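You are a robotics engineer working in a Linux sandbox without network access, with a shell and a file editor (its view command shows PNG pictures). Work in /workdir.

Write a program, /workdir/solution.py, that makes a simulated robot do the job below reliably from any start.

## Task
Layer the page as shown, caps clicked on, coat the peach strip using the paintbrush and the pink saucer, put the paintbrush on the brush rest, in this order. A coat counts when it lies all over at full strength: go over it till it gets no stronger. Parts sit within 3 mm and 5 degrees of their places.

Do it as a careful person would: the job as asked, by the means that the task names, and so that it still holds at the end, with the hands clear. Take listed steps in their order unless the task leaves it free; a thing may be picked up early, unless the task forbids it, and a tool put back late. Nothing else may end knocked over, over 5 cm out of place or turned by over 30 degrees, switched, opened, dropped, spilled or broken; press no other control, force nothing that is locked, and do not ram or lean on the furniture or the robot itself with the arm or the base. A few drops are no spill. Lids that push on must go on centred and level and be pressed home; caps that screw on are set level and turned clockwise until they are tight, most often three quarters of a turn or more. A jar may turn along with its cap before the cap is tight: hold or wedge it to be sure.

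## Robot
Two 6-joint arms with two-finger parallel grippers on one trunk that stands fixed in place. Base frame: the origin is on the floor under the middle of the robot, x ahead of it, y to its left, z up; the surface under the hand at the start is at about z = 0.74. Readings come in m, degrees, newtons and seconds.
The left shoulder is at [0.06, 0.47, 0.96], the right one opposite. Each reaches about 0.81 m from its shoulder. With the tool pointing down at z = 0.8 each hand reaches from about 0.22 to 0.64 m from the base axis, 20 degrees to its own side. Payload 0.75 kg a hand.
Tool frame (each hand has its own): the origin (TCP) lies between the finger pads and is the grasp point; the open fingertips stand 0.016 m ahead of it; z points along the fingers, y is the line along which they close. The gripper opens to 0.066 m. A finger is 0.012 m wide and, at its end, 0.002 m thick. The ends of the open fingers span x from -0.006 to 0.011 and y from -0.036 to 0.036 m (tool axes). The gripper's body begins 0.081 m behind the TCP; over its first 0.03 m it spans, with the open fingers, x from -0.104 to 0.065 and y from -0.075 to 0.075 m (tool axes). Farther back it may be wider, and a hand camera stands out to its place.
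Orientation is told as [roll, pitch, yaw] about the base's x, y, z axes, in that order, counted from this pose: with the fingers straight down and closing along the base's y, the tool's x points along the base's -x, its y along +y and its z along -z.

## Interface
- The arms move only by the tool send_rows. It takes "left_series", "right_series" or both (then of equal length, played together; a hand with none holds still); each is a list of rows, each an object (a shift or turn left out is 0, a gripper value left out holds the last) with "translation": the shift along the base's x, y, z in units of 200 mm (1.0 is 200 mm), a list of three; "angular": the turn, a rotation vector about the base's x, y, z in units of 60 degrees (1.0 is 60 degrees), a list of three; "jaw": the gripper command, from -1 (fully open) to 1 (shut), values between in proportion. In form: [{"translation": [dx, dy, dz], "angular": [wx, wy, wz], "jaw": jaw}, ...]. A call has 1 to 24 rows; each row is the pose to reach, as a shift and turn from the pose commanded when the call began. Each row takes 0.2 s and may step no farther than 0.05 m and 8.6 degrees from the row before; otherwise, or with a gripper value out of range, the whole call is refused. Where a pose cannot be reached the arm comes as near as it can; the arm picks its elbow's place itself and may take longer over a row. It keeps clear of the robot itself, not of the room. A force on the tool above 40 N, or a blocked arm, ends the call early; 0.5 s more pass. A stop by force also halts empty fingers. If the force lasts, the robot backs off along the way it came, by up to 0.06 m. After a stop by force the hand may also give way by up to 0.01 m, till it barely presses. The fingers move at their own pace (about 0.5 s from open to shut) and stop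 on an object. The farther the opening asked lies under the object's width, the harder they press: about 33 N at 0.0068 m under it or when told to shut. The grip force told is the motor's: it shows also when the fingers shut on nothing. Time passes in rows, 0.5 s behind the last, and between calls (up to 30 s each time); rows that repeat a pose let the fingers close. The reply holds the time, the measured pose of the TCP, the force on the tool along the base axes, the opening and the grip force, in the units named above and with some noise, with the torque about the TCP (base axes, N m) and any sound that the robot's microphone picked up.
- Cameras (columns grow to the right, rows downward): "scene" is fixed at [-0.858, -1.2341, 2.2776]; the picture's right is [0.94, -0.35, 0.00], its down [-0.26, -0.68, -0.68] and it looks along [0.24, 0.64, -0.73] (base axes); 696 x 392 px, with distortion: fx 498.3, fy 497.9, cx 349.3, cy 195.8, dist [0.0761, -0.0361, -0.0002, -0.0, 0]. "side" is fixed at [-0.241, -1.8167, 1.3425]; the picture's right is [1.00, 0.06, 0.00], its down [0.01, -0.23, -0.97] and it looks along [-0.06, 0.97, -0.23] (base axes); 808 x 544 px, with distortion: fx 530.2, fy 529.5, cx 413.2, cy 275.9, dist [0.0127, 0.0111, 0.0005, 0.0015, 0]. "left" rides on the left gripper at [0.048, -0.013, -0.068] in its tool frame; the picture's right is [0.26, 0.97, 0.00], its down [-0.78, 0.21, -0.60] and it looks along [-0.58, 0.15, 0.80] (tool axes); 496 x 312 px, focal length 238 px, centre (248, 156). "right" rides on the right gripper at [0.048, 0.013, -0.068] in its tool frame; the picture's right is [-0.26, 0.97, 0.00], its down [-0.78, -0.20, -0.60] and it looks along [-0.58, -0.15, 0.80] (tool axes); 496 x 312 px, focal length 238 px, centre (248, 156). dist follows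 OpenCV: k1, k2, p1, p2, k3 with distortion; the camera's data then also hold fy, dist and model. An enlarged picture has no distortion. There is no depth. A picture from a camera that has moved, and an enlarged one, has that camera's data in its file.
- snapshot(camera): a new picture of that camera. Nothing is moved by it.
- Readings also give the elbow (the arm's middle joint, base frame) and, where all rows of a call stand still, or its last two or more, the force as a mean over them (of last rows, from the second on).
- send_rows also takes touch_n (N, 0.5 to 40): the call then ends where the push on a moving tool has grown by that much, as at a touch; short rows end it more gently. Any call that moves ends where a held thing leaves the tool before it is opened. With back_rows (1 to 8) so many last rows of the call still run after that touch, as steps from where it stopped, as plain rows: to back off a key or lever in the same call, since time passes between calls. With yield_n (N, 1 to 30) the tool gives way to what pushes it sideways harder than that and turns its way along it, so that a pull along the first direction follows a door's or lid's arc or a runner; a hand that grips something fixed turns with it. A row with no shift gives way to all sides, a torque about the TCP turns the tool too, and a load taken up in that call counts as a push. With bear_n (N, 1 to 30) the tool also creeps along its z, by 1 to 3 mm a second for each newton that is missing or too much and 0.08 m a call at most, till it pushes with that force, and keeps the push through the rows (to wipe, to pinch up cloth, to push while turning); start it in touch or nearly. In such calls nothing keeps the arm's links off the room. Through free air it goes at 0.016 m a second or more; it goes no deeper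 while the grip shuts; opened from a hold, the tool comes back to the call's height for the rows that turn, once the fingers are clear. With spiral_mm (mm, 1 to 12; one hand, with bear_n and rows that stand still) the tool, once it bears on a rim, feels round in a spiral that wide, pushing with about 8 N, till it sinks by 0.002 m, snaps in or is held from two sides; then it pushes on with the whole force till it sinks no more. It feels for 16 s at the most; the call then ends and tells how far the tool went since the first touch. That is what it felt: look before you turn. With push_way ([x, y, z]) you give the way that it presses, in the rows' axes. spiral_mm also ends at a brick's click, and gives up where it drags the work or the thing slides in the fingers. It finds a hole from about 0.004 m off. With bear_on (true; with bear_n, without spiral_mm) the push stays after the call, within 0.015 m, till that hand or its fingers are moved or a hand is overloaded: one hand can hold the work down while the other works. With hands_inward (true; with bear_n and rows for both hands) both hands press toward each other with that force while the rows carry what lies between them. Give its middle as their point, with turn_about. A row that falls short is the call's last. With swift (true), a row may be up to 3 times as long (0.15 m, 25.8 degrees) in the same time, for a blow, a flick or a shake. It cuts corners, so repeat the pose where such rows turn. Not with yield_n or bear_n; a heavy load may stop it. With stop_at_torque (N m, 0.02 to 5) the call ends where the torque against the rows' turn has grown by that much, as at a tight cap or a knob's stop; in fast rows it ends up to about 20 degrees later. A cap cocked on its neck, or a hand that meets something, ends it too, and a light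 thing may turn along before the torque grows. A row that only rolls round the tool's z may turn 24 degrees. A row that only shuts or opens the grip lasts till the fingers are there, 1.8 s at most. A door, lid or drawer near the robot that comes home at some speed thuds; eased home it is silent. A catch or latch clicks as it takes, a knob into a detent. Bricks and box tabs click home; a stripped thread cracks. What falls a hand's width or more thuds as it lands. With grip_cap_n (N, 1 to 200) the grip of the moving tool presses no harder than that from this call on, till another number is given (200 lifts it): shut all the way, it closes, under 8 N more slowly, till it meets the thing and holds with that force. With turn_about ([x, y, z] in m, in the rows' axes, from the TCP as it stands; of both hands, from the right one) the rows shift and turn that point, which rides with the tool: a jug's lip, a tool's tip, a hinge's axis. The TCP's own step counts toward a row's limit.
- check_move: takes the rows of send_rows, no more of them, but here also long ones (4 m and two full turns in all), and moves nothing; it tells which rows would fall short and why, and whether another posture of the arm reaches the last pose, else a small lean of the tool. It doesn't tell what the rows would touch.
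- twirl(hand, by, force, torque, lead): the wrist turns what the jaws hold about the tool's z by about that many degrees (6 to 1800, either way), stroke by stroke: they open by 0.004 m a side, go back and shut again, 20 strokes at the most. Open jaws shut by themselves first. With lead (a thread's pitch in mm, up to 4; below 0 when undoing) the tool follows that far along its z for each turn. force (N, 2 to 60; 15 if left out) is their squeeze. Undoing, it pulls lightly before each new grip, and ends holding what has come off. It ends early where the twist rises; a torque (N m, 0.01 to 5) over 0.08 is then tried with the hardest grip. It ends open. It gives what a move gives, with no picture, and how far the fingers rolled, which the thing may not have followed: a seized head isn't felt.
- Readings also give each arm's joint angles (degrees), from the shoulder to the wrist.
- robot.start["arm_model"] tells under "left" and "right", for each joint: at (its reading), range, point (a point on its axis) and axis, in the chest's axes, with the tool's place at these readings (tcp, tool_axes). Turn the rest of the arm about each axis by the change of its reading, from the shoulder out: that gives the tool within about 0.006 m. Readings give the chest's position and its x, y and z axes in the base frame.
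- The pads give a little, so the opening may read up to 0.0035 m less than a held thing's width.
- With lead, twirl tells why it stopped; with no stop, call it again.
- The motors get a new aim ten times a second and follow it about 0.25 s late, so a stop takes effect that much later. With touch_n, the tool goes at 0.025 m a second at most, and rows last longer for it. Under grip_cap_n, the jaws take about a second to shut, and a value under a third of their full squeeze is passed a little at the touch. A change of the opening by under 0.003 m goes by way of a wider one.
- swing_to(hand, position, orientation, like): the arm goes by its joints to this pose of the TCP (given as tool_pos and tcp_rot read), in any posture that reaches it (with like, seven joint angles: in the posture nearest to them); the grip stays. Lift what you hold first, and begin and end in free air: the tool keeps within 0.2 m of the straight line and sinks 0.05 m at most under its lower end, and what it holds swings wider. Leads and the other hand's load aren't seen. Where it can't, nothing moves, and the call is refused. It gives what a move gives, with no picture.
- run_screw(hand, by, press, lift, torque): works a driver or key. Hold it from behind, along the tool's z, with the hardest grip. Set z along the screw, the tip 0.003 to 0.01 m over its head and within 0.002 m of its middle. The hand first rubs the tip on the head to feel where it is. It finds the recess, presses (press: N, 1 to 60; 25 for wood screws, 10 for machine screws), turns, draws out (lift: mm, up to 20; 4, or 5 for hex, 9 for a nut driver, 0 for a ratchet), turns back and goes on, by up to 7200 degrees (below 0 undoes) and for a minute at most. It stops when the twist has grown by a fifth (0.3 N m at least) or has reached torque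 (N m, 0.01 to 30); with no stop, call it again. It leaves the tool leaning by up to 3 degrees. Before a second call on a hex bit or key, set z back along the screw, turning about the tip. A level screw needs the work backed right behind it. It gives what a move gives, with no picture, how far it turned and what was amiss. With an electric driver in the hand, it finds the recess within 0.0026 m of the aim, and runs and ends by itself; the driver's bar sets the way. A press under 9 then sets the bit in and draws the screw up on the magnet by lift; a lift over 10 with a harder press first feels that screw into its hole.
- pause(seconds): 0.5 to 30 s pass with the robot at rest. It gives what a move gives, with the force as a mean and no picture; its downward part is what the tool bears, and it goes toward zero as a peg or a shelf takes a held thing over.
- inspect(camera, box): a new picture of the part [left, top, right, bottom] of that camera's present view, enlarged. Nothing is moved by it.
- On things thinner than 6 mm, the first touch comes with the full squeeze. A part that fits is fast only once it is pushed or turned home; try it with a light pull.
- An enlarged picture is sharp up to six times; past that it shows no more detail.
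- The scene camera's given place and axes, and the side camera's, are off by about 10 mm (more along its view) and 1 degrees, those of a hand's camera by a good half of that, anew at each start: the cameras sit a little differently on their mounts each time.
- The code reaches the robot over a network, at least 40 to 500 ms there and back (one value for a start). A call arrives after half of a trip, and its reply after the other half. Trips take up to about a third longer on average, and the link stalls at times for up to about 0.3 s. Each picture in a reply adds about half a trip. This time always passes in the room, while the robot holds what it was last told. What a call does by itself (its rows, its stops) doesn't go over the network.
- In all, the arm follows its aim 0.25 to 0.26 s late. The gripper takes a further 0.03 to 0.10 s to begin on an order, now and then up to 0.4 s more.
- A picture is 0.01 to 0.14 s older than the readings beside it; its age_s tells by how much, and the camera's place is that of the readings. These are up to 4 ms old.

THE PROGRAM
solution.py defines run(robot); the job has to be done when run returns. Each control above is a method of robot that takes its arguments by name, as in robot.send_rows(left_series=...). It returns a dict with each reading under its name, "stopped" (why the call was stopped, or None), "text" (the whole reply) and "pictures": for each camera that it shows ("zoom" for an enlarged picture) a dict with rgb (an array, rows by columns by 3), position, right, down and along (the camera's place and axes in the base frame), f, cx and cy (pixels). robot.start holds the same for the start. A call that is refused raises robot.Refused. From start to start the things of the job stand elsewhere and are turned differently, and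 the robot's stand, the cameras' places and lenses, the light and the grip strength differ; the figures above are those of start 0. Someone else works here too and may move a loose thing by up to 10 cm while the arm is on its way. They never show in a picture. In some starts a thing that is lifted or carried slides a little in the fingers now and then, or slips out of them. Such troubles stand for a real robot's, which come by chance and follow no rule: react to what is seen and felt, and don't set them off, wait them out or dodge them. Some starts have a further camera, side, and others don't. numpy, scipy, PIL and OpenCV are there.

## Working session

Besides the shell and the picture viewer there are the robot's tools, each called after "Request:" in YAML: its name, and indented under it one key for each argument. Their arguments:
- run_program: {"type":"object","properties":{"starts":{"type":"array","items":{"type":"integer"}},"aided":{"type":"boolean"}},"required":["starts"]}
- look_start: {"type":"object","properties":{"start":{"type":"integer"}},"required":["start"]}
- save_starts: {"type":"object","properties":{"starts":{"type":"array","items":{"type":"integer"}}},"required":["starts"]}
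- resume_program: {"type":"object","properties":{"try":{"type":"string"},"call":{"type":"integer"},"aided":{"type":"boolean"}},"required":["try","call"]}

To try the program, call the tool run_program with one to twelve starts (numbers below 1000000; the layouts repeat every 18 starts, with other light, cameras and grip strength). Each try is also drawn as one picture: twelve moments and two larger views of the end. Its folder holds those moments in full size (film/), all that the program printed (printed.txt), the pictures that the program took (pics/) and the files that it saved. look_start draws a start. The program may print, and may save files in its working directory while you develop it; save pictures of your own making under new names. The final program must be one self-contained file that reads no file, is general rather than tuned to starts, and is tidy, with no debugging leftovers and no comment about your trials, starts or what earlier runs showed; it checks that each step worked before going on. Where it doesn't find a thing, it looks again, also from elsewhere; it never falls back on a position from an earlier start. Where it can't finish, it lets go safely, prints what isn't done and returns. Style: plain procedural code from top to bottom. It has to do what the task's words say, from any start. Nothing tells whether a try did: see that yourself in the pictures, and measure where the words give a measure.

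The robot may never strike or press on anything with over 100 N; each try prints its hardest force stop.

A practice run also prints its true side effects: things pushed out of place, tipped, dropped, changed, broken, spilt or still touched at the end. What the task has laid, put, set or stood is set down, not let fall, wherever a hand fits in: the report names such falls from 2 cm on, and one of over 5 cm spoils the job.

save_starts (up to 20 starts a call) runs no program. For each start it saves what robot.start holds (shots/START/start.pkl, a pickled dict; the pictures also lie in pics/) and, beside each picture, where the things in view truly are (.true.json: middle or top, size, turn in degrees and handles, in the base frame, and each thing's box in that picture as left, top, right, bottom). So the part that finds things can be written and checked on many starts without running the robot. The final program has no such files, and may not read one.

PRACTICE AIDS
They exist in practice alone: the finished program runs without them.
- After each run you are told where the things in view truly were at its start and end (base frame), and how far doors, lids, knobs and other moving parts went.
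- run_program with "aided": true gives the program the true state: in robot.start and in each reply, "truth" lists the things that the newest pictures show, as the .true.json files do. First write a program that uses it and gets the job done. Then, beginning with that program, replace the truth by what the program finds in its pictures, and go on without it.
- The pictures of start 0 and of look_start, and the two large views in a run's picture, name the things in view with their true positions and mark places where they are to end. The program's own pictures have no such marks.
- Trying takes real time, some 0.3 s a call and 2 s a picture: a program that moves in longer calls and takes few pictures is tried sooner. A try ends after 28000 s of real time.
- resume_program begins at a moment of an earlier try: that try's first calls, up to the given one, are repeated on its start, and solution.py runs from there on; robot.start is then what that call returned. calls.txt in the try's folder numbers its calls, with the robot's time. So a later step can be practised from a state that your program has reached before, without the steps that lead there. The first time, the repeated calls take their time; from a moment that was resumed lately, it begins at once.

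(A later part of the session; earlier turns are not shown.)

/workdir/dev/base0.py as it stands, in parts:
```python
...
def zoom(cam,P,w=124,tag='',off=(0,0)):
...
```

```bash
cd /workdir; cat src/60* src/70* src/80* src/90*; cat dev/hooks.py
```

```text
# ---------------------------------------------------------------- picking and placing

def grasp(point, yaw, pitch, lowest):
    """The tool's pose with the pads' middle line through point and the fingertips' lowest corner at that height."""
    tool = hand_pose(point, yaw, pitch) @ pose([-PAD_MIDDLE, 0, 0])
    return tool @ pose([0, 0, (carry(tool, FINGER_TIP)[:, 2].min() - lowest) / np.cos(pitch)])


def ease(arm, tool, points, heights):
    """How easily the hand, given by these points, comes down to that pose: up to 2; minus infinity if it can't.

    A pose like one at which something has failed counts less.
    """
    spare = slack(arm, tool)
    if spare > 0:
        spare = min(spare, slack(arm, shifted(tool, HOVER * UP)))
    free = room(heights, carry(tool, points)) if spare > 0 else -1
    if free < 0:
        return -np.inf
    failures = sum(abs((failed - tool)[:3] * [1, 1, 1, 15]).max() < 0.2 for failed in world.failures)
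    return 0.8 * np.sqrt(min(spare / (15 * DEG), 1)) + 1.2 * np.sqrt(min(free / (6 * MM), 1)) - 0.6 * failures


def best(plans):
    return max((plan for plan in plans if plan and plan.score > -np.inf), key=lambda plan: plan.score, default=None)


def see_before_gripping(arm, thing):
    """Find the thing under the hand. Returns how it lies off the pose it was thought to have."""
    view, place = look(arm), thing.pose[:3, 3]
    sight(view)
    if thing.kind == "cap":
        turning = 8 if abs(thing.pose[2, 2]) < 0.5 else 0.1
        fit = locate([look(arm, place)], thing, thing.pose, np.r_[3 * MM, 3 * MM, 0.15 * MM, 0.1 * DEG, 0.1 * DEG, turning * DEG], 20, pose(place))
    else:
        doubt = np.r_[3 * MM, 3 * MM, 0.4 * MM, DEG, 0.3 * DEG, 1.5 * DEG] if thing is world.brush else spread(3, 1.5)
        fit = locate([view], thing, thing.pose, doubt, 9)
    if not fit.seen:
        thing.lost = True
        raise Setback("the %s has moved" % NAMES[thing.kind])
    return fit.moved


def take(plan):
    """Pick up plan.thing with plan.arm at plan.tool, coming with the fingers plan.width apart."""
    arm, thing = plan.arm, plan.thing
    make_way(arm)
    arm.jaw = max(plan.width, 0.038)
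    travel(arm, shifted(plan.tool, HOVER * UP))
    moved = see_before_gripping(arm, thing)
    thing.pose, tool = moved @ thing.pose, moved @ plan.tool
    if norm(tool[:3, 3] - plan.tool[:3, 3]) > 8 * MM:
        raise Setback("the %s has moved" % NAMES[thing.kind])
    arm.jaw = plan.width
    world.failures.append(plan.tool)
    move(arm, shifted(tool, 0.012 * UP), step=0.01)
    if settle(arm, shifted(tool, 0.012 * UP), 2 * MM, FINGER_TIP) > 6 * MM:
        raise Setback("the hand doesn't get to the " + NAMES[thing.kind])
    move(arm, tool, step=0.005)
    settle(arm, tool, MM, FINGER_TIP, 3)
    if push(arm) > TOUCH:
        send(arm, [command_for(arm, told_joints(arm), AT_REST)])
    set_jaw(arm, 0, 10 if thing.kind in STRIP_WIDTH else 200)
    if abs(opening(arm) + 0.002 - WIDTH[thing.kind]) > 0.005:
        thing.lost = True
        let_go(arm, plan.width)
        raise Setback("the fingers missed the " + NAMES[thing.kind])
    world.failures.pop()
    arm.held, arm.source = thing, plan
    arm.grip = inverse(thing.pose) @ tool @ pose(difference(tool, where(arm))[:3] * [1, 0, 1])


def see_held(arm, watcher=None):
    """Find how the thing sits in the fingers, with the hand's own camera or the watcher's. Returns the view."""
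    thing = arm.held
    view = look(watcher or arm)
    sight(view)
    thing.pose = where(arm) @ inverse(arm.grip)
    if thing.kind == "cap":
        view = look(arm, thing.pose[:3, 3] - 0.015 * UP)
    elif thing.kind == "brush":
        view = look(watcher, carry(thing.pose, [0.085, 0, 0]), 0.2)
    tool = thing.pose @ arm.grip
    doubt = np.array([3 * MM, (1.5 if watcher else 0.6) * MM, 3 * MM, DEG, 4 * DEG, DEG])
    fit = max((locate([view], thing, thing.pose, doubt * more, reach, tool) for more, reach in ((0.5, 9), (1, 20), (2, 30))),
              key=lambda fit: fit.count * fit.seen - 0.5 * (norm(difference(thing.pose, fit.pose) / doubt) ** 2))
    if not fit.seen:
        raise Setback("the %s sits badly in the fingers" % NAMES[thing.kind])
    thing.pose, arm.grip = fit.pose, inverse(fit.pose) @ tool
    return view


def let_go(arm, width):
    """Open the fingers to that width and lift them clear."""
    if arm.held:
        arm.held.pose, arm.held = where(arm) @ inverse(arm.grip), None
    set_jaw(arm, width)
    move(arm, within_reach(arm, shifted(where(arm), HOVER * UP)), step=0.012)


def set_down(arm, tool, width):
    """Carry what is held till the tool is at that pose, and let go of it."""
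    travel(arm, shifted(tool, 0.012 * UP))
    settle(arm, shifted(tool, 0.012 * UP), 2 * MM)
    move(arm, tool, step=0.004)
    let_go(arm, width)


def put_back(arm):
    thing = arm.held
    if thing:
        set_down(arm, shifted(arm.source.tool, 2 * MM * UP), arm.source.width)
        thing.lost = True


def keep_trying(step, *arguments):
    """Do the step; after a setback, empty the hands and begin it again."""
    for attempt in range(8):
        try:
            for arm in (world.left, world.right) if attempt else ():
                put_back(arm)
            return step(*arguments)
        except Setback as setback:
            reason = str(setback)
    raise Trouble(reason)


# ---------------------------------------------------------------- the strips

def lies_at(strip, frame):
    return norm(carry(strip.pose, strip.points) - carry(frame, strip.points)).max() < 0.003


def plan_strip(strip, source, seat):
    """The best way to take the strip from the source pose to the seat, or None."""
    width = min(WIDEST, STRIP_WIDTH[strip.kind] + 0.014)
    heights, points, plans = relief(strip), hand_points(width), []
    for arm, x, pitch, deep in product((world.left, world.right), (-0.064, -0.03, 0.0, 0.04), range(0, 51, 10), (1, 0)):
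        lowest = -(1.2 + 4.8 * np.sin(pitch * DEG)) * MM if deep else 0.7 * MM
        grip, drop = grasp([x, 0, LAYER / 2], 0, pitch * DEG, lowest), 1.2 * MM - min(lowest, -0.8 * MM)
        score = ease(arm, source @ grip, points, heights) + ease(arm, shifted(seat @ grip, drop * UP), points, heights)
        score += 2 * deep - abs(pitch - 10) / (40 if deep else 15) - 8 * x - norm(source[:2, 3] - seat[:2, 3])
        plans.append(Record(score=score, arm=arm, thing=strip, tool=source @ grip, width=width, seat=seat, drop=drop))
    return best(plans)


def move_strip(plan):
    """Take a strip and lower it to its seat, its holes over the posts."""
    arm, strip, seat = plan.arm, plan.thing, plan.seat
    take(plan)
    tops = [post.pose[2, 3] + POST_FREE for post in world.posts if abs(post.pose[1, 3] - seat[1, 3]) < 0.01]
    for _ in range(4):
        travel(arm, shifted(seat @ arm.grip, (0.05 - seat[2, 3]) * UP))
        see_held(arm)
        holes = carry(inverse(arm.grip), [[-POST_X, 0, 0], [POST_X, 0, 0]])
        settle(arm, shifted(seat @ arm.grip, (max(tops, default=0.03) + 0.003 - seat[2, 3]) * UP), points=holes)
        move(arm, shifted(seat @ arm.grip, plan.drop * UP), step=0.004)
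        if carry(where(arm), holes)[:, 2].max() < seat[2, 3] + plan.drop + 0.004:
            break
        move(arm, shifted(where(arm), 0.02 * UP), step=0.01)
    else:
        raise Setback("the %s doesn't go over its posts" % NAMES[strip.kind])
    let_go(arm, min(WIDEST, STRIP_WIDTH[strip.kind] + 0.010))
    strip.lost, view = True, look(arm)
    sight(view)
    fit = locate([view], strip, seat, spread(3, 1.5), 9)
    strip.pose = fit.pose
    if not (fit.seen and lies_at(strip, seat)):
        raise Setback("the %s doesn't lie in its place" % NAMES[strip.kind])
    strip.pose, strip.lost = seat, False


def lay_layer(level):
    """Lay the strips of one layer. Where no one arm reaches all the way, a strip goes by way of another place."""
    kind, places = LAYERS[level]
    strips = [strip for strip in world.strips if strip.kind == kind]
    seats = [pose([0, y, PAGE_TOP + level * LAYER]) for y in places]
    for _ in range(8):
        for strip in strips:
            seek(strip)
        empty = [seat for seat in seats if not any(lies_at(strip, seat) for strip in strips)]
        loose = [strip for strip in strips if not any(lies_at(strip, seat) for seat in seats)]
        if not empty:
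            return
        stops = [pose([0, y, PAGE_TOP]) for _, y in SUPPLY] + [pose([0, y, seats[0][2, 3]]) for y in (-POST_Y, POST_Y)]
        stops = [stop for stop in stops if (height_over(relief(*world.posts)[0], carry(stop, strips[0].points)) > -MM).all()]
        plan = (best(plan_strip(strip, strip.pose, seat) for strip, seat in product(loose, empty))
                or best(plan_strip(strip, strip.pose, empty[0]) for strip in strips if strip not in loose)
                or best(plan_strip(strip, strip.pose, stop) for strip, stop in product(loose, stops)
                        if plan_strip(strip, stop, empty[0])))
        if not plan:
            break
        move_strip(plan)
    raise Trouble("no arm can bring the %s to its place" % NAMES[kind])


# ---------------------------------------------------------------- the caps

CAP_PITCHES = (0, 10, 20, 27, 34, 40, 45, -15, -30)
CAP_OPENINGS, CAP_RELEASE = (0.03, 0.023), 0.021


def cap_grasp(middle, yaw, pitch, above):
    """The tool's pose on an upright cap, with the fingertips that far above its bottom."""
    return grasp(middle + (above / 2 + 0.5 * MM) * UP, yaw, pitch * DEG, middle[2] - 6 * MM + above)


def turn_to_cap(arm, middle, pitch, above, widths, heights):
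    """The best heading and opening of the hand at an upright cap."""
    plans = []
    for width, yaw in product(widths, range(-150, 151, 15)):
        tool = cap_grasp(middle, bearing(middle - arm.shoulder) + yaw * DEG, pitch, above)
        score = ease(arm, tool, hand_points(width), heights) - abs(yaw) / 400 + 50 * (width - widths[0])
        plans.append(Record(score=score, arm=arm, tool=tool, width=width, pitch=pitch, above=above))
    return best(plans)


def ways_to_seat(post):
    """How the arms could hold a cap on this post, the best way first."""
    heights, middle = relief(post), post.pose[:3, 3] + 6 * MM * UP
    ways = [turn_to_cap(arm, middle, pitch, above, [CAP_RELEASE], heights)
            for arm, pitch, above in product((world.right, world.left), CAP_PITCHES[:-2], (3.5 * MM, 5 * MM))]
    for way in filter(None, ways):
        way.score -= (way.pitch / 40) ** 2 + 150 * way.above
    return sorted(filter(None, ways), key=lambda way: -way.score)


def plan_seating(cap, ways):
    """The best way to take this cap straight to its post, or None."""
    heights, plans = relief(cap), []
    for way in ways if tilt(cap.pose) < 20 * DEG else ():
        plan = turn_to_cap(way.arm, cap.pose[:3, 3], way.pitch, way.above, CAP_OPENINGS, heights)
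        if plan:
            plan.score, plan.thing, plan.way = plan.score + way.score, cap, way
            plans.append(plan)
    return best(plans)


def free_spots(heights, arms, count=8):
    """Places on the bare board with room for a cap and the fingers, as near to these arms as can be."""
    ring = turned(((0, 0), (12, 0)), 8)
    spots = [np.array([x, y, BOARD_TOP]) for x, y in product(np.arange(-0.13, 0.131, 0.02), np.arange(-0.4, 0.401, 0.02))]
    spots = [spot for spot in spots if (abs(height_at(heights[::len(ROOMS) - 1], spot + ring) - BOARD_TOP) < MM).all()]
    return sorted(spots, key=lambda spot: max(abs(norm(spot[:2] - arm.shoulder[:2]) - 0.45) for arm in arms))[:count]


def takes_for_standing(arm, cap, heights):
    """Ways to grip a cap, each with the hand's pitch at which it is then set down nearer to upright."""
    middle, axis = cap.pose[:3, 3], cap.pose[:3, 2]
    if axis[2] > 0.5:
        plans = [turn_to_cap(arm, middle, pitch, 3 * MM, CAP_OPENINGS, heights) for pitch in CAP_PITCHES]
        return [(plan, plan.pitch) for plan in plans if plan]
    lying, takes = axis[2] > -0.5, []
    yaws = bearing(axis) + np.arange(4) * np.pi / 2 if lying else np.arange(0, 360, 20) * DEG
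    for yaw, pitch, width, along in product(yaws, (-42, -34, -25, -15, 0, 20, 30, 40, 48), CAP_OPENINGS, (0, 2 * MM * lying)):
        tool = grasp(middle + along * axis, yaw, pitch * DEG, middle[2] - 5 * MM)
        score = ease(arm, tool, hand_points(width), heights) + 50 * (width - CAP_OPENINGS[0]) - 50 * along
        plan = Record(score=score, tool=tool, width=width, pitch=pitch)
        way = round(-axis @ rz(yaw)[:, 0]) if lying else np.sign(pitch)
        takes += [(plan, pitch - way * by) for by in (0, 65, 75, 85) if -42 <= pitch - way * by <= 48 and score > -np.inf]
    return takes


def plan_standing(cap, seater):
    """The best way to turn a cap toward upright, or to bring it where that arm can get at it; None if there is none."""
    heights, plans = relief(cap), []
    for arm in (world.right, world.left):
        takes = takes_for_standing(arm, cap, heights)
        takes = sorted(takes, key=lambda take: take[0].score + abs(take[0].pitch - take[1]) / 25, reverse=True)[:12]
        for spot, (plan, pitch), yaw in product(free_spots(heights, (arm, seater)), takes, range(-120, 121, 30)):
            tool = hand_pose(spot, bearing(spot - arm.shoulder) + yaw * DEG, pitch * DEG)
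            held = tool @ inverse(plan.tool) @ cap.pose
            lowest = min(carry(held, CAP)[:, 2].min(), carry(tool, FINGER_TIP)[:, 2].min())
            tool = shifted(tool, np.r_[spot[:2] - held[:2, 3], BOARD_TOP + 1.5 * MM - lowest])
            score = plan.score + ease(arm, tool, hand_points(CAP_OPENINGS[-1]), heights) - abs(yaw) / 400 - (pitch / 60) ** 2
            score += abs(plan.pitch - pitch) / 25 - 8 * max(norm(spot[:2] - seater.shoulder[:2]), 0.5)
            plans.append(Record(score=score, arm=arm, thing=cap, tool=plan.tool, width=plan.width, goal=tool))
    return best(plans)


def seat_cap(plan, post):
    """Take a cap and press it on the post till it clicks."""
    arm, cap = plan.arm, plan.thing
    take(plan)
    seat = pose(post.pose[:3, 3] + 6 * MM * UP, plan.way.tool[:3, :3] @ arm.grip[:3, :3].T)
    for offset in np.array([(0, 0, 0), (0, 0, 0), (1.5, 0, 0), (-1.5, 0, 0)]) * MM:
        travel(arm, shifted(seat @ arm.grip, 0.022 * UP))
        view = see_held(arm)
        if height_over(relief(cap, post)[0], carry(seat @ arm.grip, hand_points(opening(arm)))).min() < 0:
            break
        fit = locate([view], post, post.pose, np.r_[MM, MM, 0.5 * MM, np.full(3, 0.1 * DEG)], 13)
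        goal = shifted(seat @ arm.grip, offset + (fit.pose - post.pose)[:3, 3] * fit.seen)
        settle(arm, shifted(goal, 0.011 * UP), points=carry(inverse(arm.grip), [-6 * MM * UP]))
        world.sounds = []
        move(arm, shifted(goal, 0.004 * UP), step=0.003)
        press(arm, goal, 12)
        if world.sounds[-1:] != ["snap"] and where(arm)[2, 3] < goal[2, 3] + 0.004:
            press(arm, goal, 22)
        if world.sounds[-1:] == ["snap"]:
            let_go(arm, CAP_RELEASE)
            cap.pose, post.cap = seat, cap
            return
        move(arm, shifted(where(arm), 0.015 * UP), step=0.005)
    world.failures.append(plan.way.tool)
    raise Setback("a cap doesn't click on its post")


def stock_caps():
    """Look closely at all that may be a cap, and search the table if that leaves none."""
    for cap in loose_caps():
        if cap.lost:
            world.caps.remove(cap)
            note_caps(look_around(cap.pose[:3, 3]))
    for arm in (None, world.right, world.left, world.right):
        if arm:
            note_caps(tour(arm))
        for cap in loose_caps():
            if not cap.checked:
                check_cap(cap)
        if loose_caps():
            return
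    raise Trouble("no more caps are to be found")


def cap_post(post):
    ways = ways_to_seat(post)
    if not ways:
        raise Trouble("a post is out of reach")
    ways = [way for way in ways if way.score > ways[0].score - 0.8]
    for _ in range(6):
        stock_caps()
        caps = sorted(loose_caps(), key=lambda cap: tilt(cap.pose) + norm(cap.pose[:2, 3] - ways[0].arm.shoulder[:2]))
        plan = best(plan_seating(cap, ways[:8]) for cap in caps)
        if plan:
            return seat_cap(plan, post)
        plan = next(filter(None, (plan_standing(cap, ways[0].arm) for cap in caps)), None)
        if not plan:
            break
        take(plan)
        set_down(plan.arm, plan.goal, CAP_OPENINGS[-1])
        plan.thing.checked = False
    raise Trouble("the caps that are left can't be gripped")


# ---------------------------------------------------------------- the job

def set_up(robot):
    world.robot, world.reply, world.sounds, world.failures = robot, robot.start, [], []
    world.left, world.right = make_arm("left", -1), make_arm("right", 1)
    lay_out_board()
    for arm in (world.left, world.right):
        swing(arm, told_joints(arm))


def survey():
    views = calibrate_arm(world.right)
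    find(world.brush, views)
    find(world.saucer, views)
    note_caps(views + calibrate_arm(world.left))


def clear_brush():
    seek(world.brush)
    if not on_rest(world.brush):
        move_brush_aside()


def check_page():
    """See that every post has its cap, and cap it anew if not."""
    park(world.right)
    watch_page()
    sight(look(world.left))
    views = {side: look(world.left, [side * POST_X, 0, 0.04], 0.15) for side in (1, -1)}
    for post in filter(lambda post: post.cap, world.posts):
        view = views[np.sign(post.pose[0, 3])]
        inside = fill(np.zeros(view.fingers.shape, np.uint8), view, carry(post.cap.pose, CAP)) & ~view.fingers > 0
        if np.sum(brassiness(view.rgb)[inside] > 0.35) < 0.3 * inside.sum():
            post.cap.lost, post.cap = True, None
    for post in filter(lambda post: not post.cap, world.posts):
        cap_post(post)


def withdraw():
    for arm in (world.right, world.left):
        put_back(arm)
        park(arm)


def run(robot):
    set_up(robot)
    steps = [("finding the things", survey), ("getting the paintbrush out of the way", clear_brush)]
    steps += [("laying the %s layer" % kind, lay_layer, level) for level, (kind, _) in enumerate(LAYERS)]
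    steps += [("capping post %d" % number, cap_post, post) for number, post in enumerate(world.posts, 1)]
    steps += [("checking the page", check_page), ("coating the peach strip", coat_strip), ("laying the paintbrush on its rest", rest_brush)]
    try:
        while steps:
            keep_trying(*steps[0][1:])
            steps.pop(0)
    except (Trouble, robot.Refused) as trouble:
        print("Stopped: %s. Not done: %s." % (trouble, "; ".join(step[0] for step in steps)))
    try:
        keep_trying(withdraw)
    except (Trouble, robot.Refused) as trouble:
        print("The arms are not drawn back: %s." % trouble)

# ================= debug hooks
import pickle, copy, time, os
import sys,types
_m=types.ModuleType('rec'); _m.Record=Record; Record.__module__='rec'; sys.modules['rec']=_m
np.set_printoptions(precision=4,suppress=True,linewidth=200)
DBG=Record(n=0,calls=0,views=[],truth=None)
class Spy:
    def __init__(s,r): s.r=r; s.start=r.start; s.Refused=r.Refused
    def __getattr__(s,k):
        f=getattr(s.r,k)
        def g(**a):
            r=f(**a); DBG.calls+=1
            if 'truth' in r: DBG.truth=r['truth']
            if r.get('stopped'): print('  [%d] STOPPED'%DBG.calls,r['stopped'])
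            for l in r.get('text','').split('\n'):
                if any(w in l.lower() for w in('sound','heard','click','thud','out of reach')): print('  [%d]'%DBG.calls,l[:200])
            return r
        return g
_view_of=view_of
def view_of(arm,picture):
    v=_view_of(arm,picture); v.n=DBG.calls
    w=copy.deepcopy({k:x for k,x in vars(world).items() if k not in('robot','reply','views')}) if getattr(DBG,'deep',0) else None
    pickle.dump(dict(picture=picture,arm=arm,width=v.width,world=w,truth=DBG.truth),open('v%04d.pkl'%DBG.calls,'wb'))
    return v
_sight=sight
def sight(view,*a,**k):
    e=view.eye.copy(); ok=_sight(view,*a,**k); arm=view.arm
    d=difference(e,arm.sightings[-1][1]) if ok else np.zeros(6); d2=difference(view.eye,arm.sightings[-1][1]) if ok else d
    if getattr(DBG,'loud',0) or (ok and len(arm.sightings)>9 and norm(d[:3])>.0015) or not ok: print('  [%d] sight'%view.n,arm.name,ok,six(d),'left',six(d2))
    return ok
def showcal(arm): print(arm.name,'off',(arm.offsets/DEG).round(2),'sh',arm.shoulder.round(4),'mount',((arm.mount-arm.told_mount)[:3,3]*1e3).round(1),(turn_vector(arm.mount[:3,:3]@arm.told_mount[:3,:3].T)/DEG).round(2))
def ckpt(name=''):
    print('CKPT',name,DBG.calls); pickle.dump({k:x for k,x in vars(world).items() if k!='robot'},open('ckpt%d.pkl'%DBG.calls,'wb'))
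def restore(robot,run,n):
    import glob
    world.sounds=[]; world.failures=[]; vars(world).update(pickle.load(open((glob.glob('/workdir/runs/%s/ckpt%d.pkl'%(run,n)) or glob.glob('/workdir/runs/%s*/ckpt%d.pkl'%(run,n)))[0],'rb'))); world.robot=Spy(robot); DBG.calls=n
def truth(name,cam='scene'):
    r=world.robot.snapshot(camera=cam)
    for t in r.get('truth',[]):
        if name in t['name']: print('   T',t['name'],t.get('centre'),t.get('yaw'),t.get('tilt'),t.get('foot_top_z'),t.get('now',''))
def state(arm,tag=''):
    r=world.reply; T=where(arm); print('  [%d]'%DBG.calls,tag,(T[:3,3]*1e3).round(1),'F',r[arm.name+'_ft_force'],r.get(arm.name+'_mean force'),'w',opening(arm),r[arm.name+'_finger_force'])
def six(d): return np.r_[d[:3]*1e3,d[3:]/DEG].round(1)
def P(T): return (T[:3,3]*1e3).round().astype(int)
def say(*a): print('[%d]'%DBG.calls,*a)
_locate=locate
def locate(views,thing,frame,*a,**k):
    f=_locate(views,thing,frame,*a,**k); who=sys._getframe(1).f_code.co_name
    if who not in('fit_cap',) and sys._getframe(2).f_code.co_name!='find' or 0: say('  loc',who[:12],thing.kind,six(difference(frame,f.pose)),f.count,'%.2f'%f.share,f.seen)
    return f
_settle=settle
def settle(arm,*a,**k):
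    n=DBG.calls; r=_settle(arm,*a,**k); say('  settle %.1f mm'%(r*1e3),DBG.calls-n); return r
_take=take
def take(plan):
    T=plan.tool; z=T[:3,2]; yaw=bearing(T[:,1])-np.pi/2
    say('TAKE',plan.arm.name,plan.thing.kind,P(plan.thing.pose),'tilt %d'%(tilt(plan.thing.pose)/DEG),'yaw %d pitch %d'%(wrap(yaw)/DEG,np.arcsin(z@rz(yaw)[:,0])/DEG),'w',plan.width,'score %.2f'%plan.score)
    _take(plan); say('  held',opening(plan.arm),six(difference(inverse(plan.thing.pose)@plan.tool,plan.arm.grip)))
_press=press
def press(arm,goal,force):
    z=where(arm)[2,3]-goal[2,3]; _press(arm,goal,force); say('  press',force,'from %.1f'%(z*1e3),'to',((where(arm)-goal)[:3,3]*1e3).round(1),world.reply.get(arm.name+'_mean force'),world.sounds)
_let_go=let_go
def let_go(arm,w): state(arm,'let go'); _let_go(arm,w)
_check_cap=check_cap
def check_cap(cap):
    old=list(world.caps); _check_cap(cap); new=[c for c in world.caps if c not in old]
    say('check',P(cap.pose),'->',[(P(c.pose),round(tilt(c.pose)/DEG),round(bearing(c.pose[:,2])/DEG)) for c in new])
_find=find
def find(thing,views):
    r=_find(thing,views); say('FIND',thing.kind,r,P(thing.pose),round(bearing(thing.pose[:,0])/DEG),round(tilt(thing.pose)/DEG)); return r
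def _si(s,m): Exception.__init__(s,m); say('SETBACK' if isinstance(s,Setback) else 'TROUBLE',m)
Setback.__init__=_si; Trouble.__init__=_si
_keep=keep_trying
def keep_trying(step,*a):
    say('STEP',step.__name__,[x if isinstance(x,int) else P(x.pose) for x in a],'t=%d'%world.reply['clock']); r=_keep(step,*a); ckpt(); return r
DBG.deep=1
_shades=shades
def shades():
    s=_shades(); say('  shades',' '.join('%d/%d/%d/%d'%tuple(r*100) for r in s)); return s
_stroke=stroke
def stroke(hold,deeper):
    say('STROKE',deeper,[(e and (round(bearing(e.tip[:,0])/DEG),round(tilt(e.tip)/DEG),round(e.score,1))) for e in stroke_ends(hold)],P(inverse(hold))); _stroke(hold,deeper)
_run=run
def run(robot): _run(Spy(robot))
DBG.setbacks=0; DBG.most=99
def _si(s,m):
    Exception.__init__(s,m); say('SETBACK' if isinstance(s,Setback) else 'TROUBLE',m); DBG.setbacks+=1
    if DBG.setbacks>DBG.most: raise SystemExit
Setback.__init__=_si; Trouble.__init__=_si
```

```bash
cd /workdir; ls runs/048_start0/ runs/048_start0/pics | head -80; cat dev/v.py; cat runs/048_start0/calls.txt | tail -70 | cut -c1-200
```

```text
runs/048_start0/:
calls.txt
ckpt519.pkl
film
film.png
pics
printed.txt
solution.py
v0457.pkl
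v0469.pkl
v0470.pkl
v0479.pkl
v0480.pkl
v0492.pkl
v0493.pkl
v0494.pkl
v0503.pkl
v0504.pkl
v0516.pkl
v0517.pkl
v0518.pkl

runs/048_start0/pics:
506_zoom.json
506_zoom.png
509_right.json
509_right.png
516_right.json
516_right.png
518_right.json
518_right.png
521_left.json
521_left.png
522_zoom.json
522_zoom.png
523_right.json
523_right.png
526_right.json
526_right.png
528_right.json
528_right.png
530_right.json
530_right.png
532_left.json
532_left.png
533_zoom.json
533_zoom.png
534_right.json
534_right.png
537_right.json
537_right.png
539_right.json
539_right.png
541_right.json
541_right.png
543_right.json
543_right.png
545_left.json
545_left.png
546_zoom.json
546_zoom.png
547_zoom.json
547_zoom.png
548_right.json
548_right.png
550_right.json
550_right.png
552_right.json
552_right.png
554_right.json
554_right.png
556_left.json
556_left.png
557_zoom.json
557_zoom.png
559_right.json
559_right.png
562_right.json
562_right.png
564_right.json
from lib import *
def wv(run,n):
    d=pickle.load(open(rundir(run)+'/v%04d.pkl'%n,'rb')); vars(world).update(d['world'])
    return loadview(run,n,getattr(world,d['arm'].name))
if __name__=='__main__':
    ims=[]
    for a in sys.argv[2:]:
        v=wv(sys.argv[1],int(a)); ims.append(draw(v,[t for t in [world.brush,world.saucer]+world.caps if not t.lost or 1],fingers=True))
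    show(ims,3)
450 744.4 s send_rows
451 748.2 s send_rows
452 748.5 s snapshot
453 749.1 s inspect
454 749.5 s inspect
455 754.5 s send_rows
456 759.5 s send_rows
457 759.7 s snapshot
458 761.6 s send_rows
459 762.6 s send_rows
460 763.5 s send_rows
461 765.2 s send_rows
462 766.2 s send_rows
463 767.3 s send_rows
464 767.5 s snapshot
465 769.3 s send_rows
466 769.5 s snapshot
467 774.1 s send_rows
468 778.7 s send_rows
469 779.0 s snapshot
470 779.5 s inspect
471 780.0 s snapshot
472 783.9 s send_rows
473 784.1 s snapshot
474 786.4 s send_rows
475 786.6 s snapshot
476 788.5 s send_rows
477 788.7 s snapshot
478 792.6 s send_rows
479 792.8 s snapshot
480 793.4 s inspect
481 793.8 s snapshot
482 796.6 s send_rows
483 798.4 s send_rows
484 798.6 s snapshot
485 802.0 s send_rows
486 802.3 s snapshot
487 805.7 s send_rows
488 806.0 s snapshot
489 807.7 s send_rows
490 808.0 s snapshot
491 810.4 s send_rows
492 810.7 s snapshot
493 811.3 s inspect
494 811.8 s inspect
495 812.1 s snapshot
496 816.0 s send_rows
497 816.3 s snapshot
498 818.8 s send_rows
499 819.0 s snapshot
500 820.7 s send_rows
501 820.9 s snapshot
502 824.6 s send_rows
503 824.8 s snapshot
504 825.4 s inspect
505 825.9 s snapshot
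506 828.8 s send_rows
507 830.6 s send_rows
508 830.9 s snapshot
509 834.4 s send_rows
510 834.6 s snapshot
511 838.1 s send_rows
512 838.3 s snapshot
513 840.0 s send_rows
514 840.2 s snapshot
515 842.7 s send_rows
516 843.0 s snapshot
517 843.6 s inspect
518 844.1 s inspect
519 844.4 s snapshot
```

```bash
cd /workdir; ls runs/048_start0/pics | grep png | tr '\n' ' '; python3 - <<'E'
import cv2,glob,numpy as np
fs=sorted(glob.glob('runs/048_start0/pics/*.png'))
sel=[f for f in fs if any(k in f for k in('522_','526_','528_','530_','533_','537_','539_','546_','550_','552_','557_','570_'))]
ims=[cv2.putText(cv2.resize(cv2.imread(f),(496,312)),f[-14:],(5,20),0,.6,(0,0,255),2) for f in sel]
while len(ims)%3: ims.append(ims[0]*0)
cv2.imwrite('view/a.png',np.vstack([np.hstack(ims[i:i+3]) for i in range(0,len(ims),3)]))
E
```

```text
506_zoom.png 509_right.png 516_right.png 518_right.png 521_left.png 522_zoom.png 523_right.png 526_right.png 528_right.png 530_right.png 532_left.png 533_zoom.png 534_right.png 537_right.png 539_right.png 541_right.png 543_right.png 545_left.png 546_zoom.png 547_zoom.png 548_right.png 550_right.png 552_right.png 554_right.png 556_left.png 557_zoom.png 559_right.png 562_right.png 564_right.png 566_right.png 568_right.png 570_left.png 571_zoom.png 572_zoom.png 573_right.png 
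```

View /workdir/view/a.png

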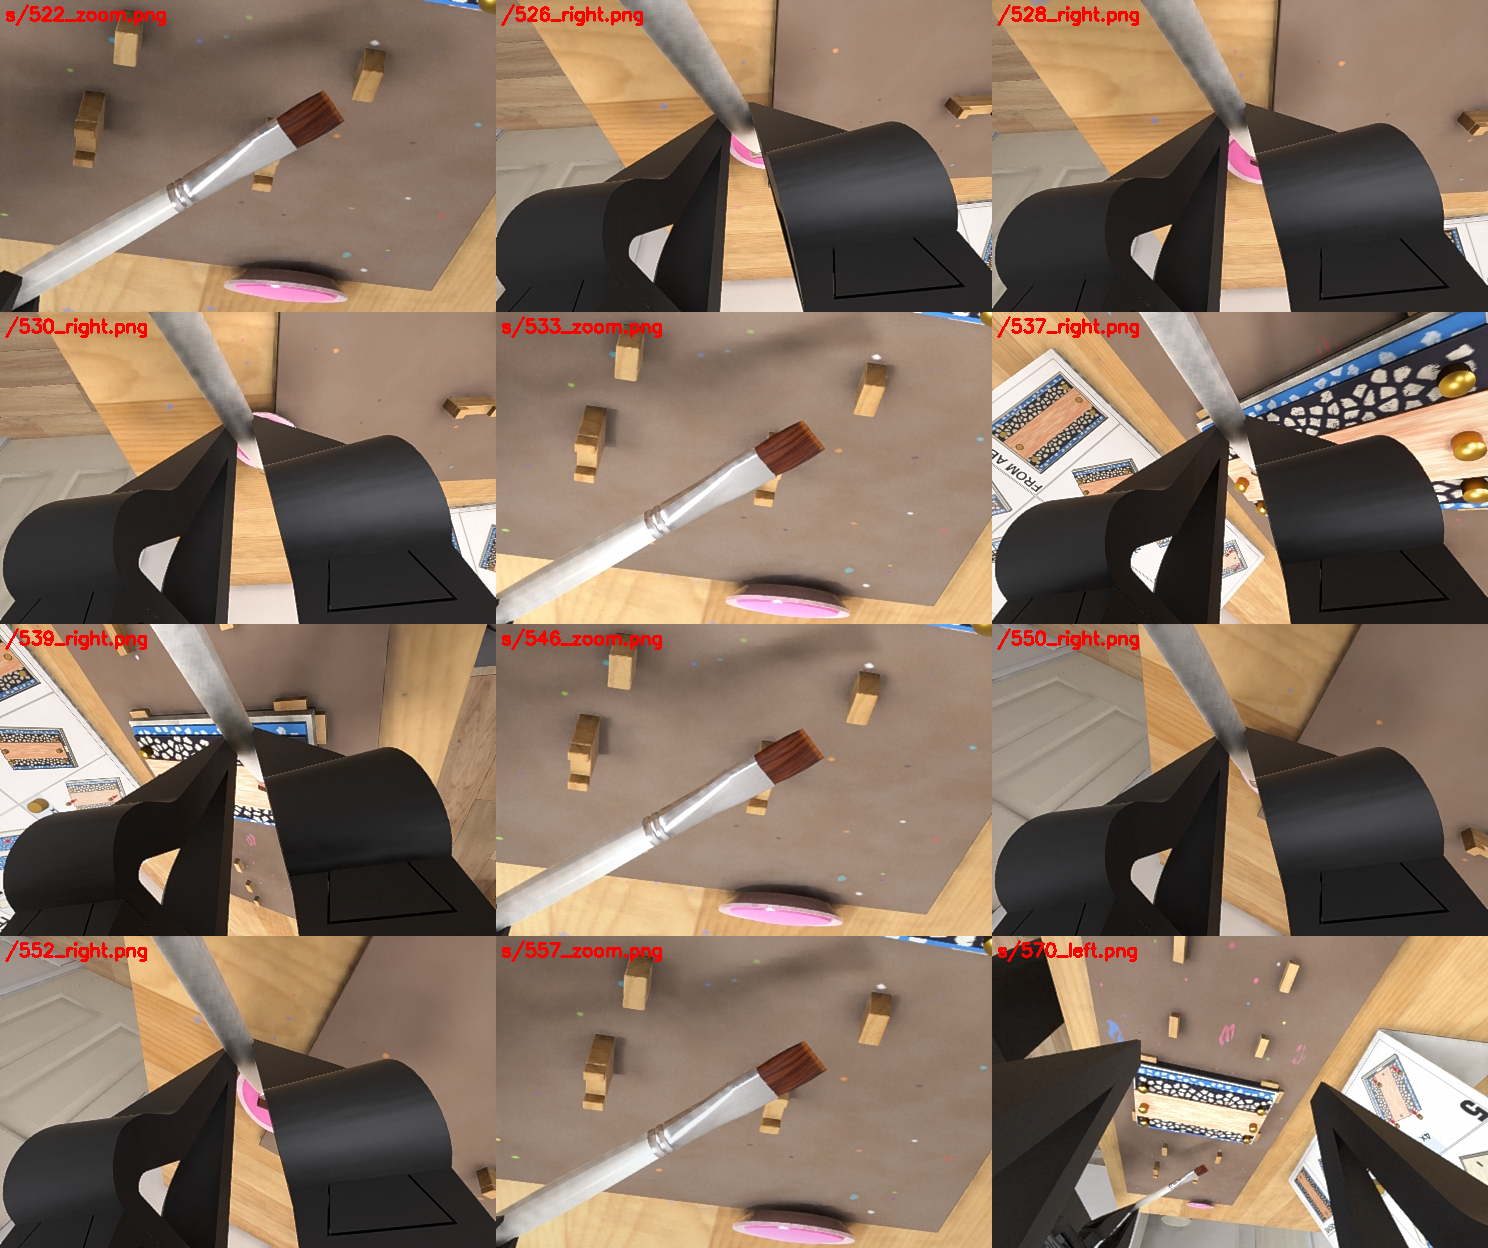

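```bash
cd /workdir; ls runs | tr '\n' ' '; cat runs/047_start0/printed.txt | cut -c1-230 | head -60; ls dev/x*.py; grep -l "55" dev/x1*.py; 
```

```text
002_start0 004_start0 005_start0 006_start0 007_start0 008_start0 008_start5 009_start5 010_start0 011_start0 012_start0 013_start0 014_start0 015_start0 016_start0 017_start0 018_start0 019_start0 020_start0 021_start0 022_start0 023_start0 024_start0 025_start0 026_start0 027_start0 028_start0 029_start0 030_start0 031_start0 032_start0 033_start0 034_start0 035_start0 036_start18 036_start19 036_start20 036_start21 036_start22 036_start23 036_start24 036_start25 036_start26 037_start27 037_start28 037_start29 037_start30 037_start31 037_start32 037_start33 037_start34 037_start35 038_start26 038_start28 038_start3 038_start31 038_start7 038_start8 039_start0 040_start0 041_start0 042_start0 043_start0 044_start0 045_start0 046_start0 047_start0 048_start0 [454] STEP coat_strip [] t=748
[454] TAKE right brush [  55 -512    9] tilt 3 yaw 30 pitch 47 w 0.03 score 6.07
  [457] sight right False [0. 0. 0. 0. 0. 0.] left [0. 0. 0. 0. 0. 0.]
[457]   loc see_before_g brush [-5.3  0.1 -0.5  0.   0.2  0.3] 64 0.81 True
[459]   settle 1.8 mm 1
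[460]   settle 1.8 mm 0
[462]   held 0.0103 [ 4.3 -0.  -6.  -0.2  0.1 -0.2]
[466]   loc <genexpr> brush [0.8 0.1 0.1 0.1 1.6 0.1] 96 0.59 True
[466]   loc <genexpr> brush [ 6.9 -0.8 -0.9  0.2  1.5 -0.4] 117 0.68 True
[466]   loc <genexpr> brush [ 6.7 -1.1 -1.1  1.1  1.7 -0.7] 113 0.66 True
[467]   shades 108/107/112/105 107/111/112/104 108/111/108/106 109/112/113/106 111/112/114/106 113/109/111/108 109/112/111/109 104/109/113/107 105/108/109/105 107/109/107/104 107/108/112/105 105/108/111/103
  [469] sight right False [0. 0. 0. 0. 0. 0.] left [0. 0. 0. 0. 0. 0.]
[469]   loc dip saucer [-2.5 -2.9  3.4  5.7 -3.2 -0. ] 54 0.70 True
[472] STROKE 0 [(50, 35, np.float64(2.0)), (70, 35, np.float64(2.0))] [-93  -1 114]
[480]   loc <genexpr> brush [ 0.7 -0.3  1.  -0.1 -0.5 -0. ] 43 0.26 False
[480]   loc <genexpr> brush [-5.8  0.1  1.3 -0.2 -0.4  0.1] 41 0.26 False
[480]   loc <genexpr> brush [-3.2  5.2  2.7  0.8 -7.2  2.6] 75 0.48 True
[481]   shades 109/107/112/106 108/111/112/105 108/112/109/107 109/112/113/107 111/112/115/106 113/110/111/108 109/112/112/109 104/109/113/107 105/108/110/105 104/106/105/101 101/103/106/98 97/102/104/96
  [483] sight right False [0. 0. 0. 0. 0. 0.] left [0. 0. 0. 0. 0. 0.]
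[483]   loc dip saucer [ 0.7 -0.3  2.8  2.  -0.1 -0. ] 70 0.93 True
[486] STROKE 0 [(50, 35, np.float64(2.0)), (70, 35, np.float64(2.0))] [-103    8   99]
[494]   loc <genexpr> brush [-0.8 -0.4  3.9 -0.1 -1.6  0. ] 46 0.29 False
[494]   loc <genexpr> brush [-0.9 -0.9  4.  -0.3 -1.3  0. ] 48 0.30 False
[494]   loc <genexpr> brush [ 1.9 -1.   2.   0.4 -6.6  0.1] 77 0.48 True
[495]   shades 109/106/108/101 107/110/108/100 101/105/100/95 100/104/103/94 99/102/103/93 99/100/103/98 95/101/104/101 90/98/109/104 93/100/108/105 95/100/103/101 97/101/105/98 94/99/103/95
  [497] sight right False [0. 0. 0. 0. 0. 0.] left [0. 0. 0. 0. 0. 0.]
[497]   loc dip saucer [ 1.7 -0.3  2.7  1.   1.4  0. ] 77 1.00 True
[500] STROKE 0 [(50, 30, np.float64(1.8)), (70, 35, np.float64(2.0))] [-114    7   88]
[508]   loc <genexpr> brush [ 6.9 -0.5 -1.   0.1  0.4 -0. ] 0 0.00 False
[508]   loc <genexpr> brush [ 11.6   0.5  -1.7   1.  -10.2   0.1] 0 0.00 False
[508]   loc <genexpr> brush [ 13.1   2.1 -12.4   3.2 -15.2   0.2] 8 0.04 False
[508] SETBACK the paintbrush sits badly in the fingers
[510]   settle 0.5 mm 1
  [511] let go [  37.2 -522.9   20.4] F [-0.7, -0.3, 1.0] None w 0.008 32.9
  [517] sight right False [0. 0. 0. 0. 0. 0.] left [0. 0. 0. 0. 0. 0.]
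  [521] sight right False [0. 0. 0. 0. 0. 0.] left [0. 0. 0. 0. 0. 0.]
[521] FIND brush True [  60 -505    7] 31 1
[521] TAKE right brush [  60 -505    7] tilt 1 yaw 30 pitch 43 w 0.03 score 6.21
  [524] sight right False [0. 0. 0. 0. 0. 0.] left [0. 0. 0. 0. 0. 0.]
[524]   loc see_before_g brush [ 1.5 -1.1  0.3  0.  -0.1 -0.4] 65 0.81 True
[525]   settle 1.8 mm 0
[526]   settle 1.2 mm 0
[528]   held 0.0107 [-0.4 -1.   0.3  0.2 -0.1  0.3]
[532]   loc <genexpr> brush [-1.1  0.3  0.6  0.  -1.4  0.1] 112 0.70 True
[532]   loc <genexpr> brush [-1.1  0.4  0.7 -0.  -1.5  0.2] 110 0.70 True
[532]   loc <genexpr> brush [-1.3  0.5  0.8  0.8 -1.4 -0.2] 112 0.71 True
[533]   shades 108/106/108/100 106/109/108/100 95/101/97/92 92/98/100/90 81/89/99/90 60/79/99/98 59/80/100/100 82/92/104/100 93/99/104/100 84/92/99/96 70/84/100/96 58/79/97/93
  [535] sight right False [0. 0. 0. 0. 0. 0.] left [0. 0. 0. 0. 0. 0.]
[535]   loc dip saucer [-1.  -0.7 -0.2 -1.2  1.1 -0. ] 75 1.00 True
[538] STROKE 0 [(50, 35, np.float64(2.0)), (70, 35, np.float64(2.0))] [-93   0 104]
[546]   loc <genexpr> brush [ 0.4 -0.2  1.4 -0.  -3.5 -0.1] 46 0.29 False
[546]   loc <genexpr> brush [-3.1 -0.1  1.3 -0.2 -3.5 -0.1] 46 0.29 False
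[546]   loc <genexpr> brush [-5.3 -0.3  0.8 -0.6 -3.2 -0.5] 45 0.29 False
[546] SETBACK the paintbrush sits badly in the fingers
dev/x1.py
dev/x10.py
dev/x11.py
dev/x12.py
dev/x13.py
dev/x14.py
dev/x15.py
dev/x16.py
dev/x17.py
dev/x18.py
dev/x19.py
dev/x2.py
dev/x20.py
dev/x21.py
dev/x22.py
dev/x23.py
dev/x24.py
dev/x3.py
dev/x4.py
dev/x5.py
dev/x6.py
dev/x7.py
dev/x8.py
dev/x9.py
dev/x10.py
dev/x11.py
dev/x12.py
dev/x13.py
dev/x14.py
dev/x15.py
dev/x16.py
```

```bash
cd /workdir; python3 - <<'E'
import cv2,glob,numpy as np
fs=sorted(glob.glob('runs/047_start0/pics/*zoom.png'))[1:13]
ims=[cv2.putText(cv2.resize(cv2.imread(f),(496,312)),f[-14:],(5,20),0,.6,(0,0,255),2) for f in fs]
while len(ims)%3: ims.append(ims[0]*0)
cv2.imwrite('view/a.png',np.vstack([np.hstack(ims[i:i+3]) for i in range(0,len(ims),3)]))
E
python3 -c "
import json
for t in json.load(open('/workdir/shots/0/pics/000_scene.true.json')) if 0 else []: pass
"; ls shots/0 shots/0/pics; python3 - <<'E'
import json,glob
f=glob.glob('/workdir/shots/0/**/*scene*.true.json',recursive=True)[0]
d=json.load(open(f))
for t in (d if isinstance(d,list) else d.get('things',d)):
    if any(k in t['name'] for k in('sauc','brush','paint')): print(t)
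E
```

```text
shots/0:
pics
start.pkl

shots/0/pics:
000_left.json
000_left.png
000_left.true.json
000_right.json
000_right.png
000_right.true.json
000_scene.json
000_scene.png
000_scene.true.json
000_side.json
000_side.png
000_side.true.json
{'name': 'paintbrush', 'centre': [0.514, -0.193, 0.769], 'size': [0.192, 0.021, 0.013], 'yaw': 171.0, 'tilt': 3, 'foot_top_z': [0.757, 0.78], 'box': [542, 186, 583, 194]}
{'name': 'pink saucer', 'centre': [0.496, -0.38, 0.753], 'size': [0.08, 0.08, 0.013], 'yaw': 12.0, 'tilt': 14, 'foot_top_z': [0.736, 0.771], 'box': [577, 216, 598, 234]}
{'name': 'brush rest', 'top': [0.415, -0.185, 0.765], 'size': [0.04, 0.2], 'yaw': 90.0}
{'name': 'paintbrush bristles', 'centre': [0.41, -0.177, 0.773], 'moves': 'turns', 'axis': [-0.15, -0.99, 0.01], 'pivot': [0.419, -0.178, 0.773], 'now': 0.1, 'shut_open': [-45.0, 45.0]}
```

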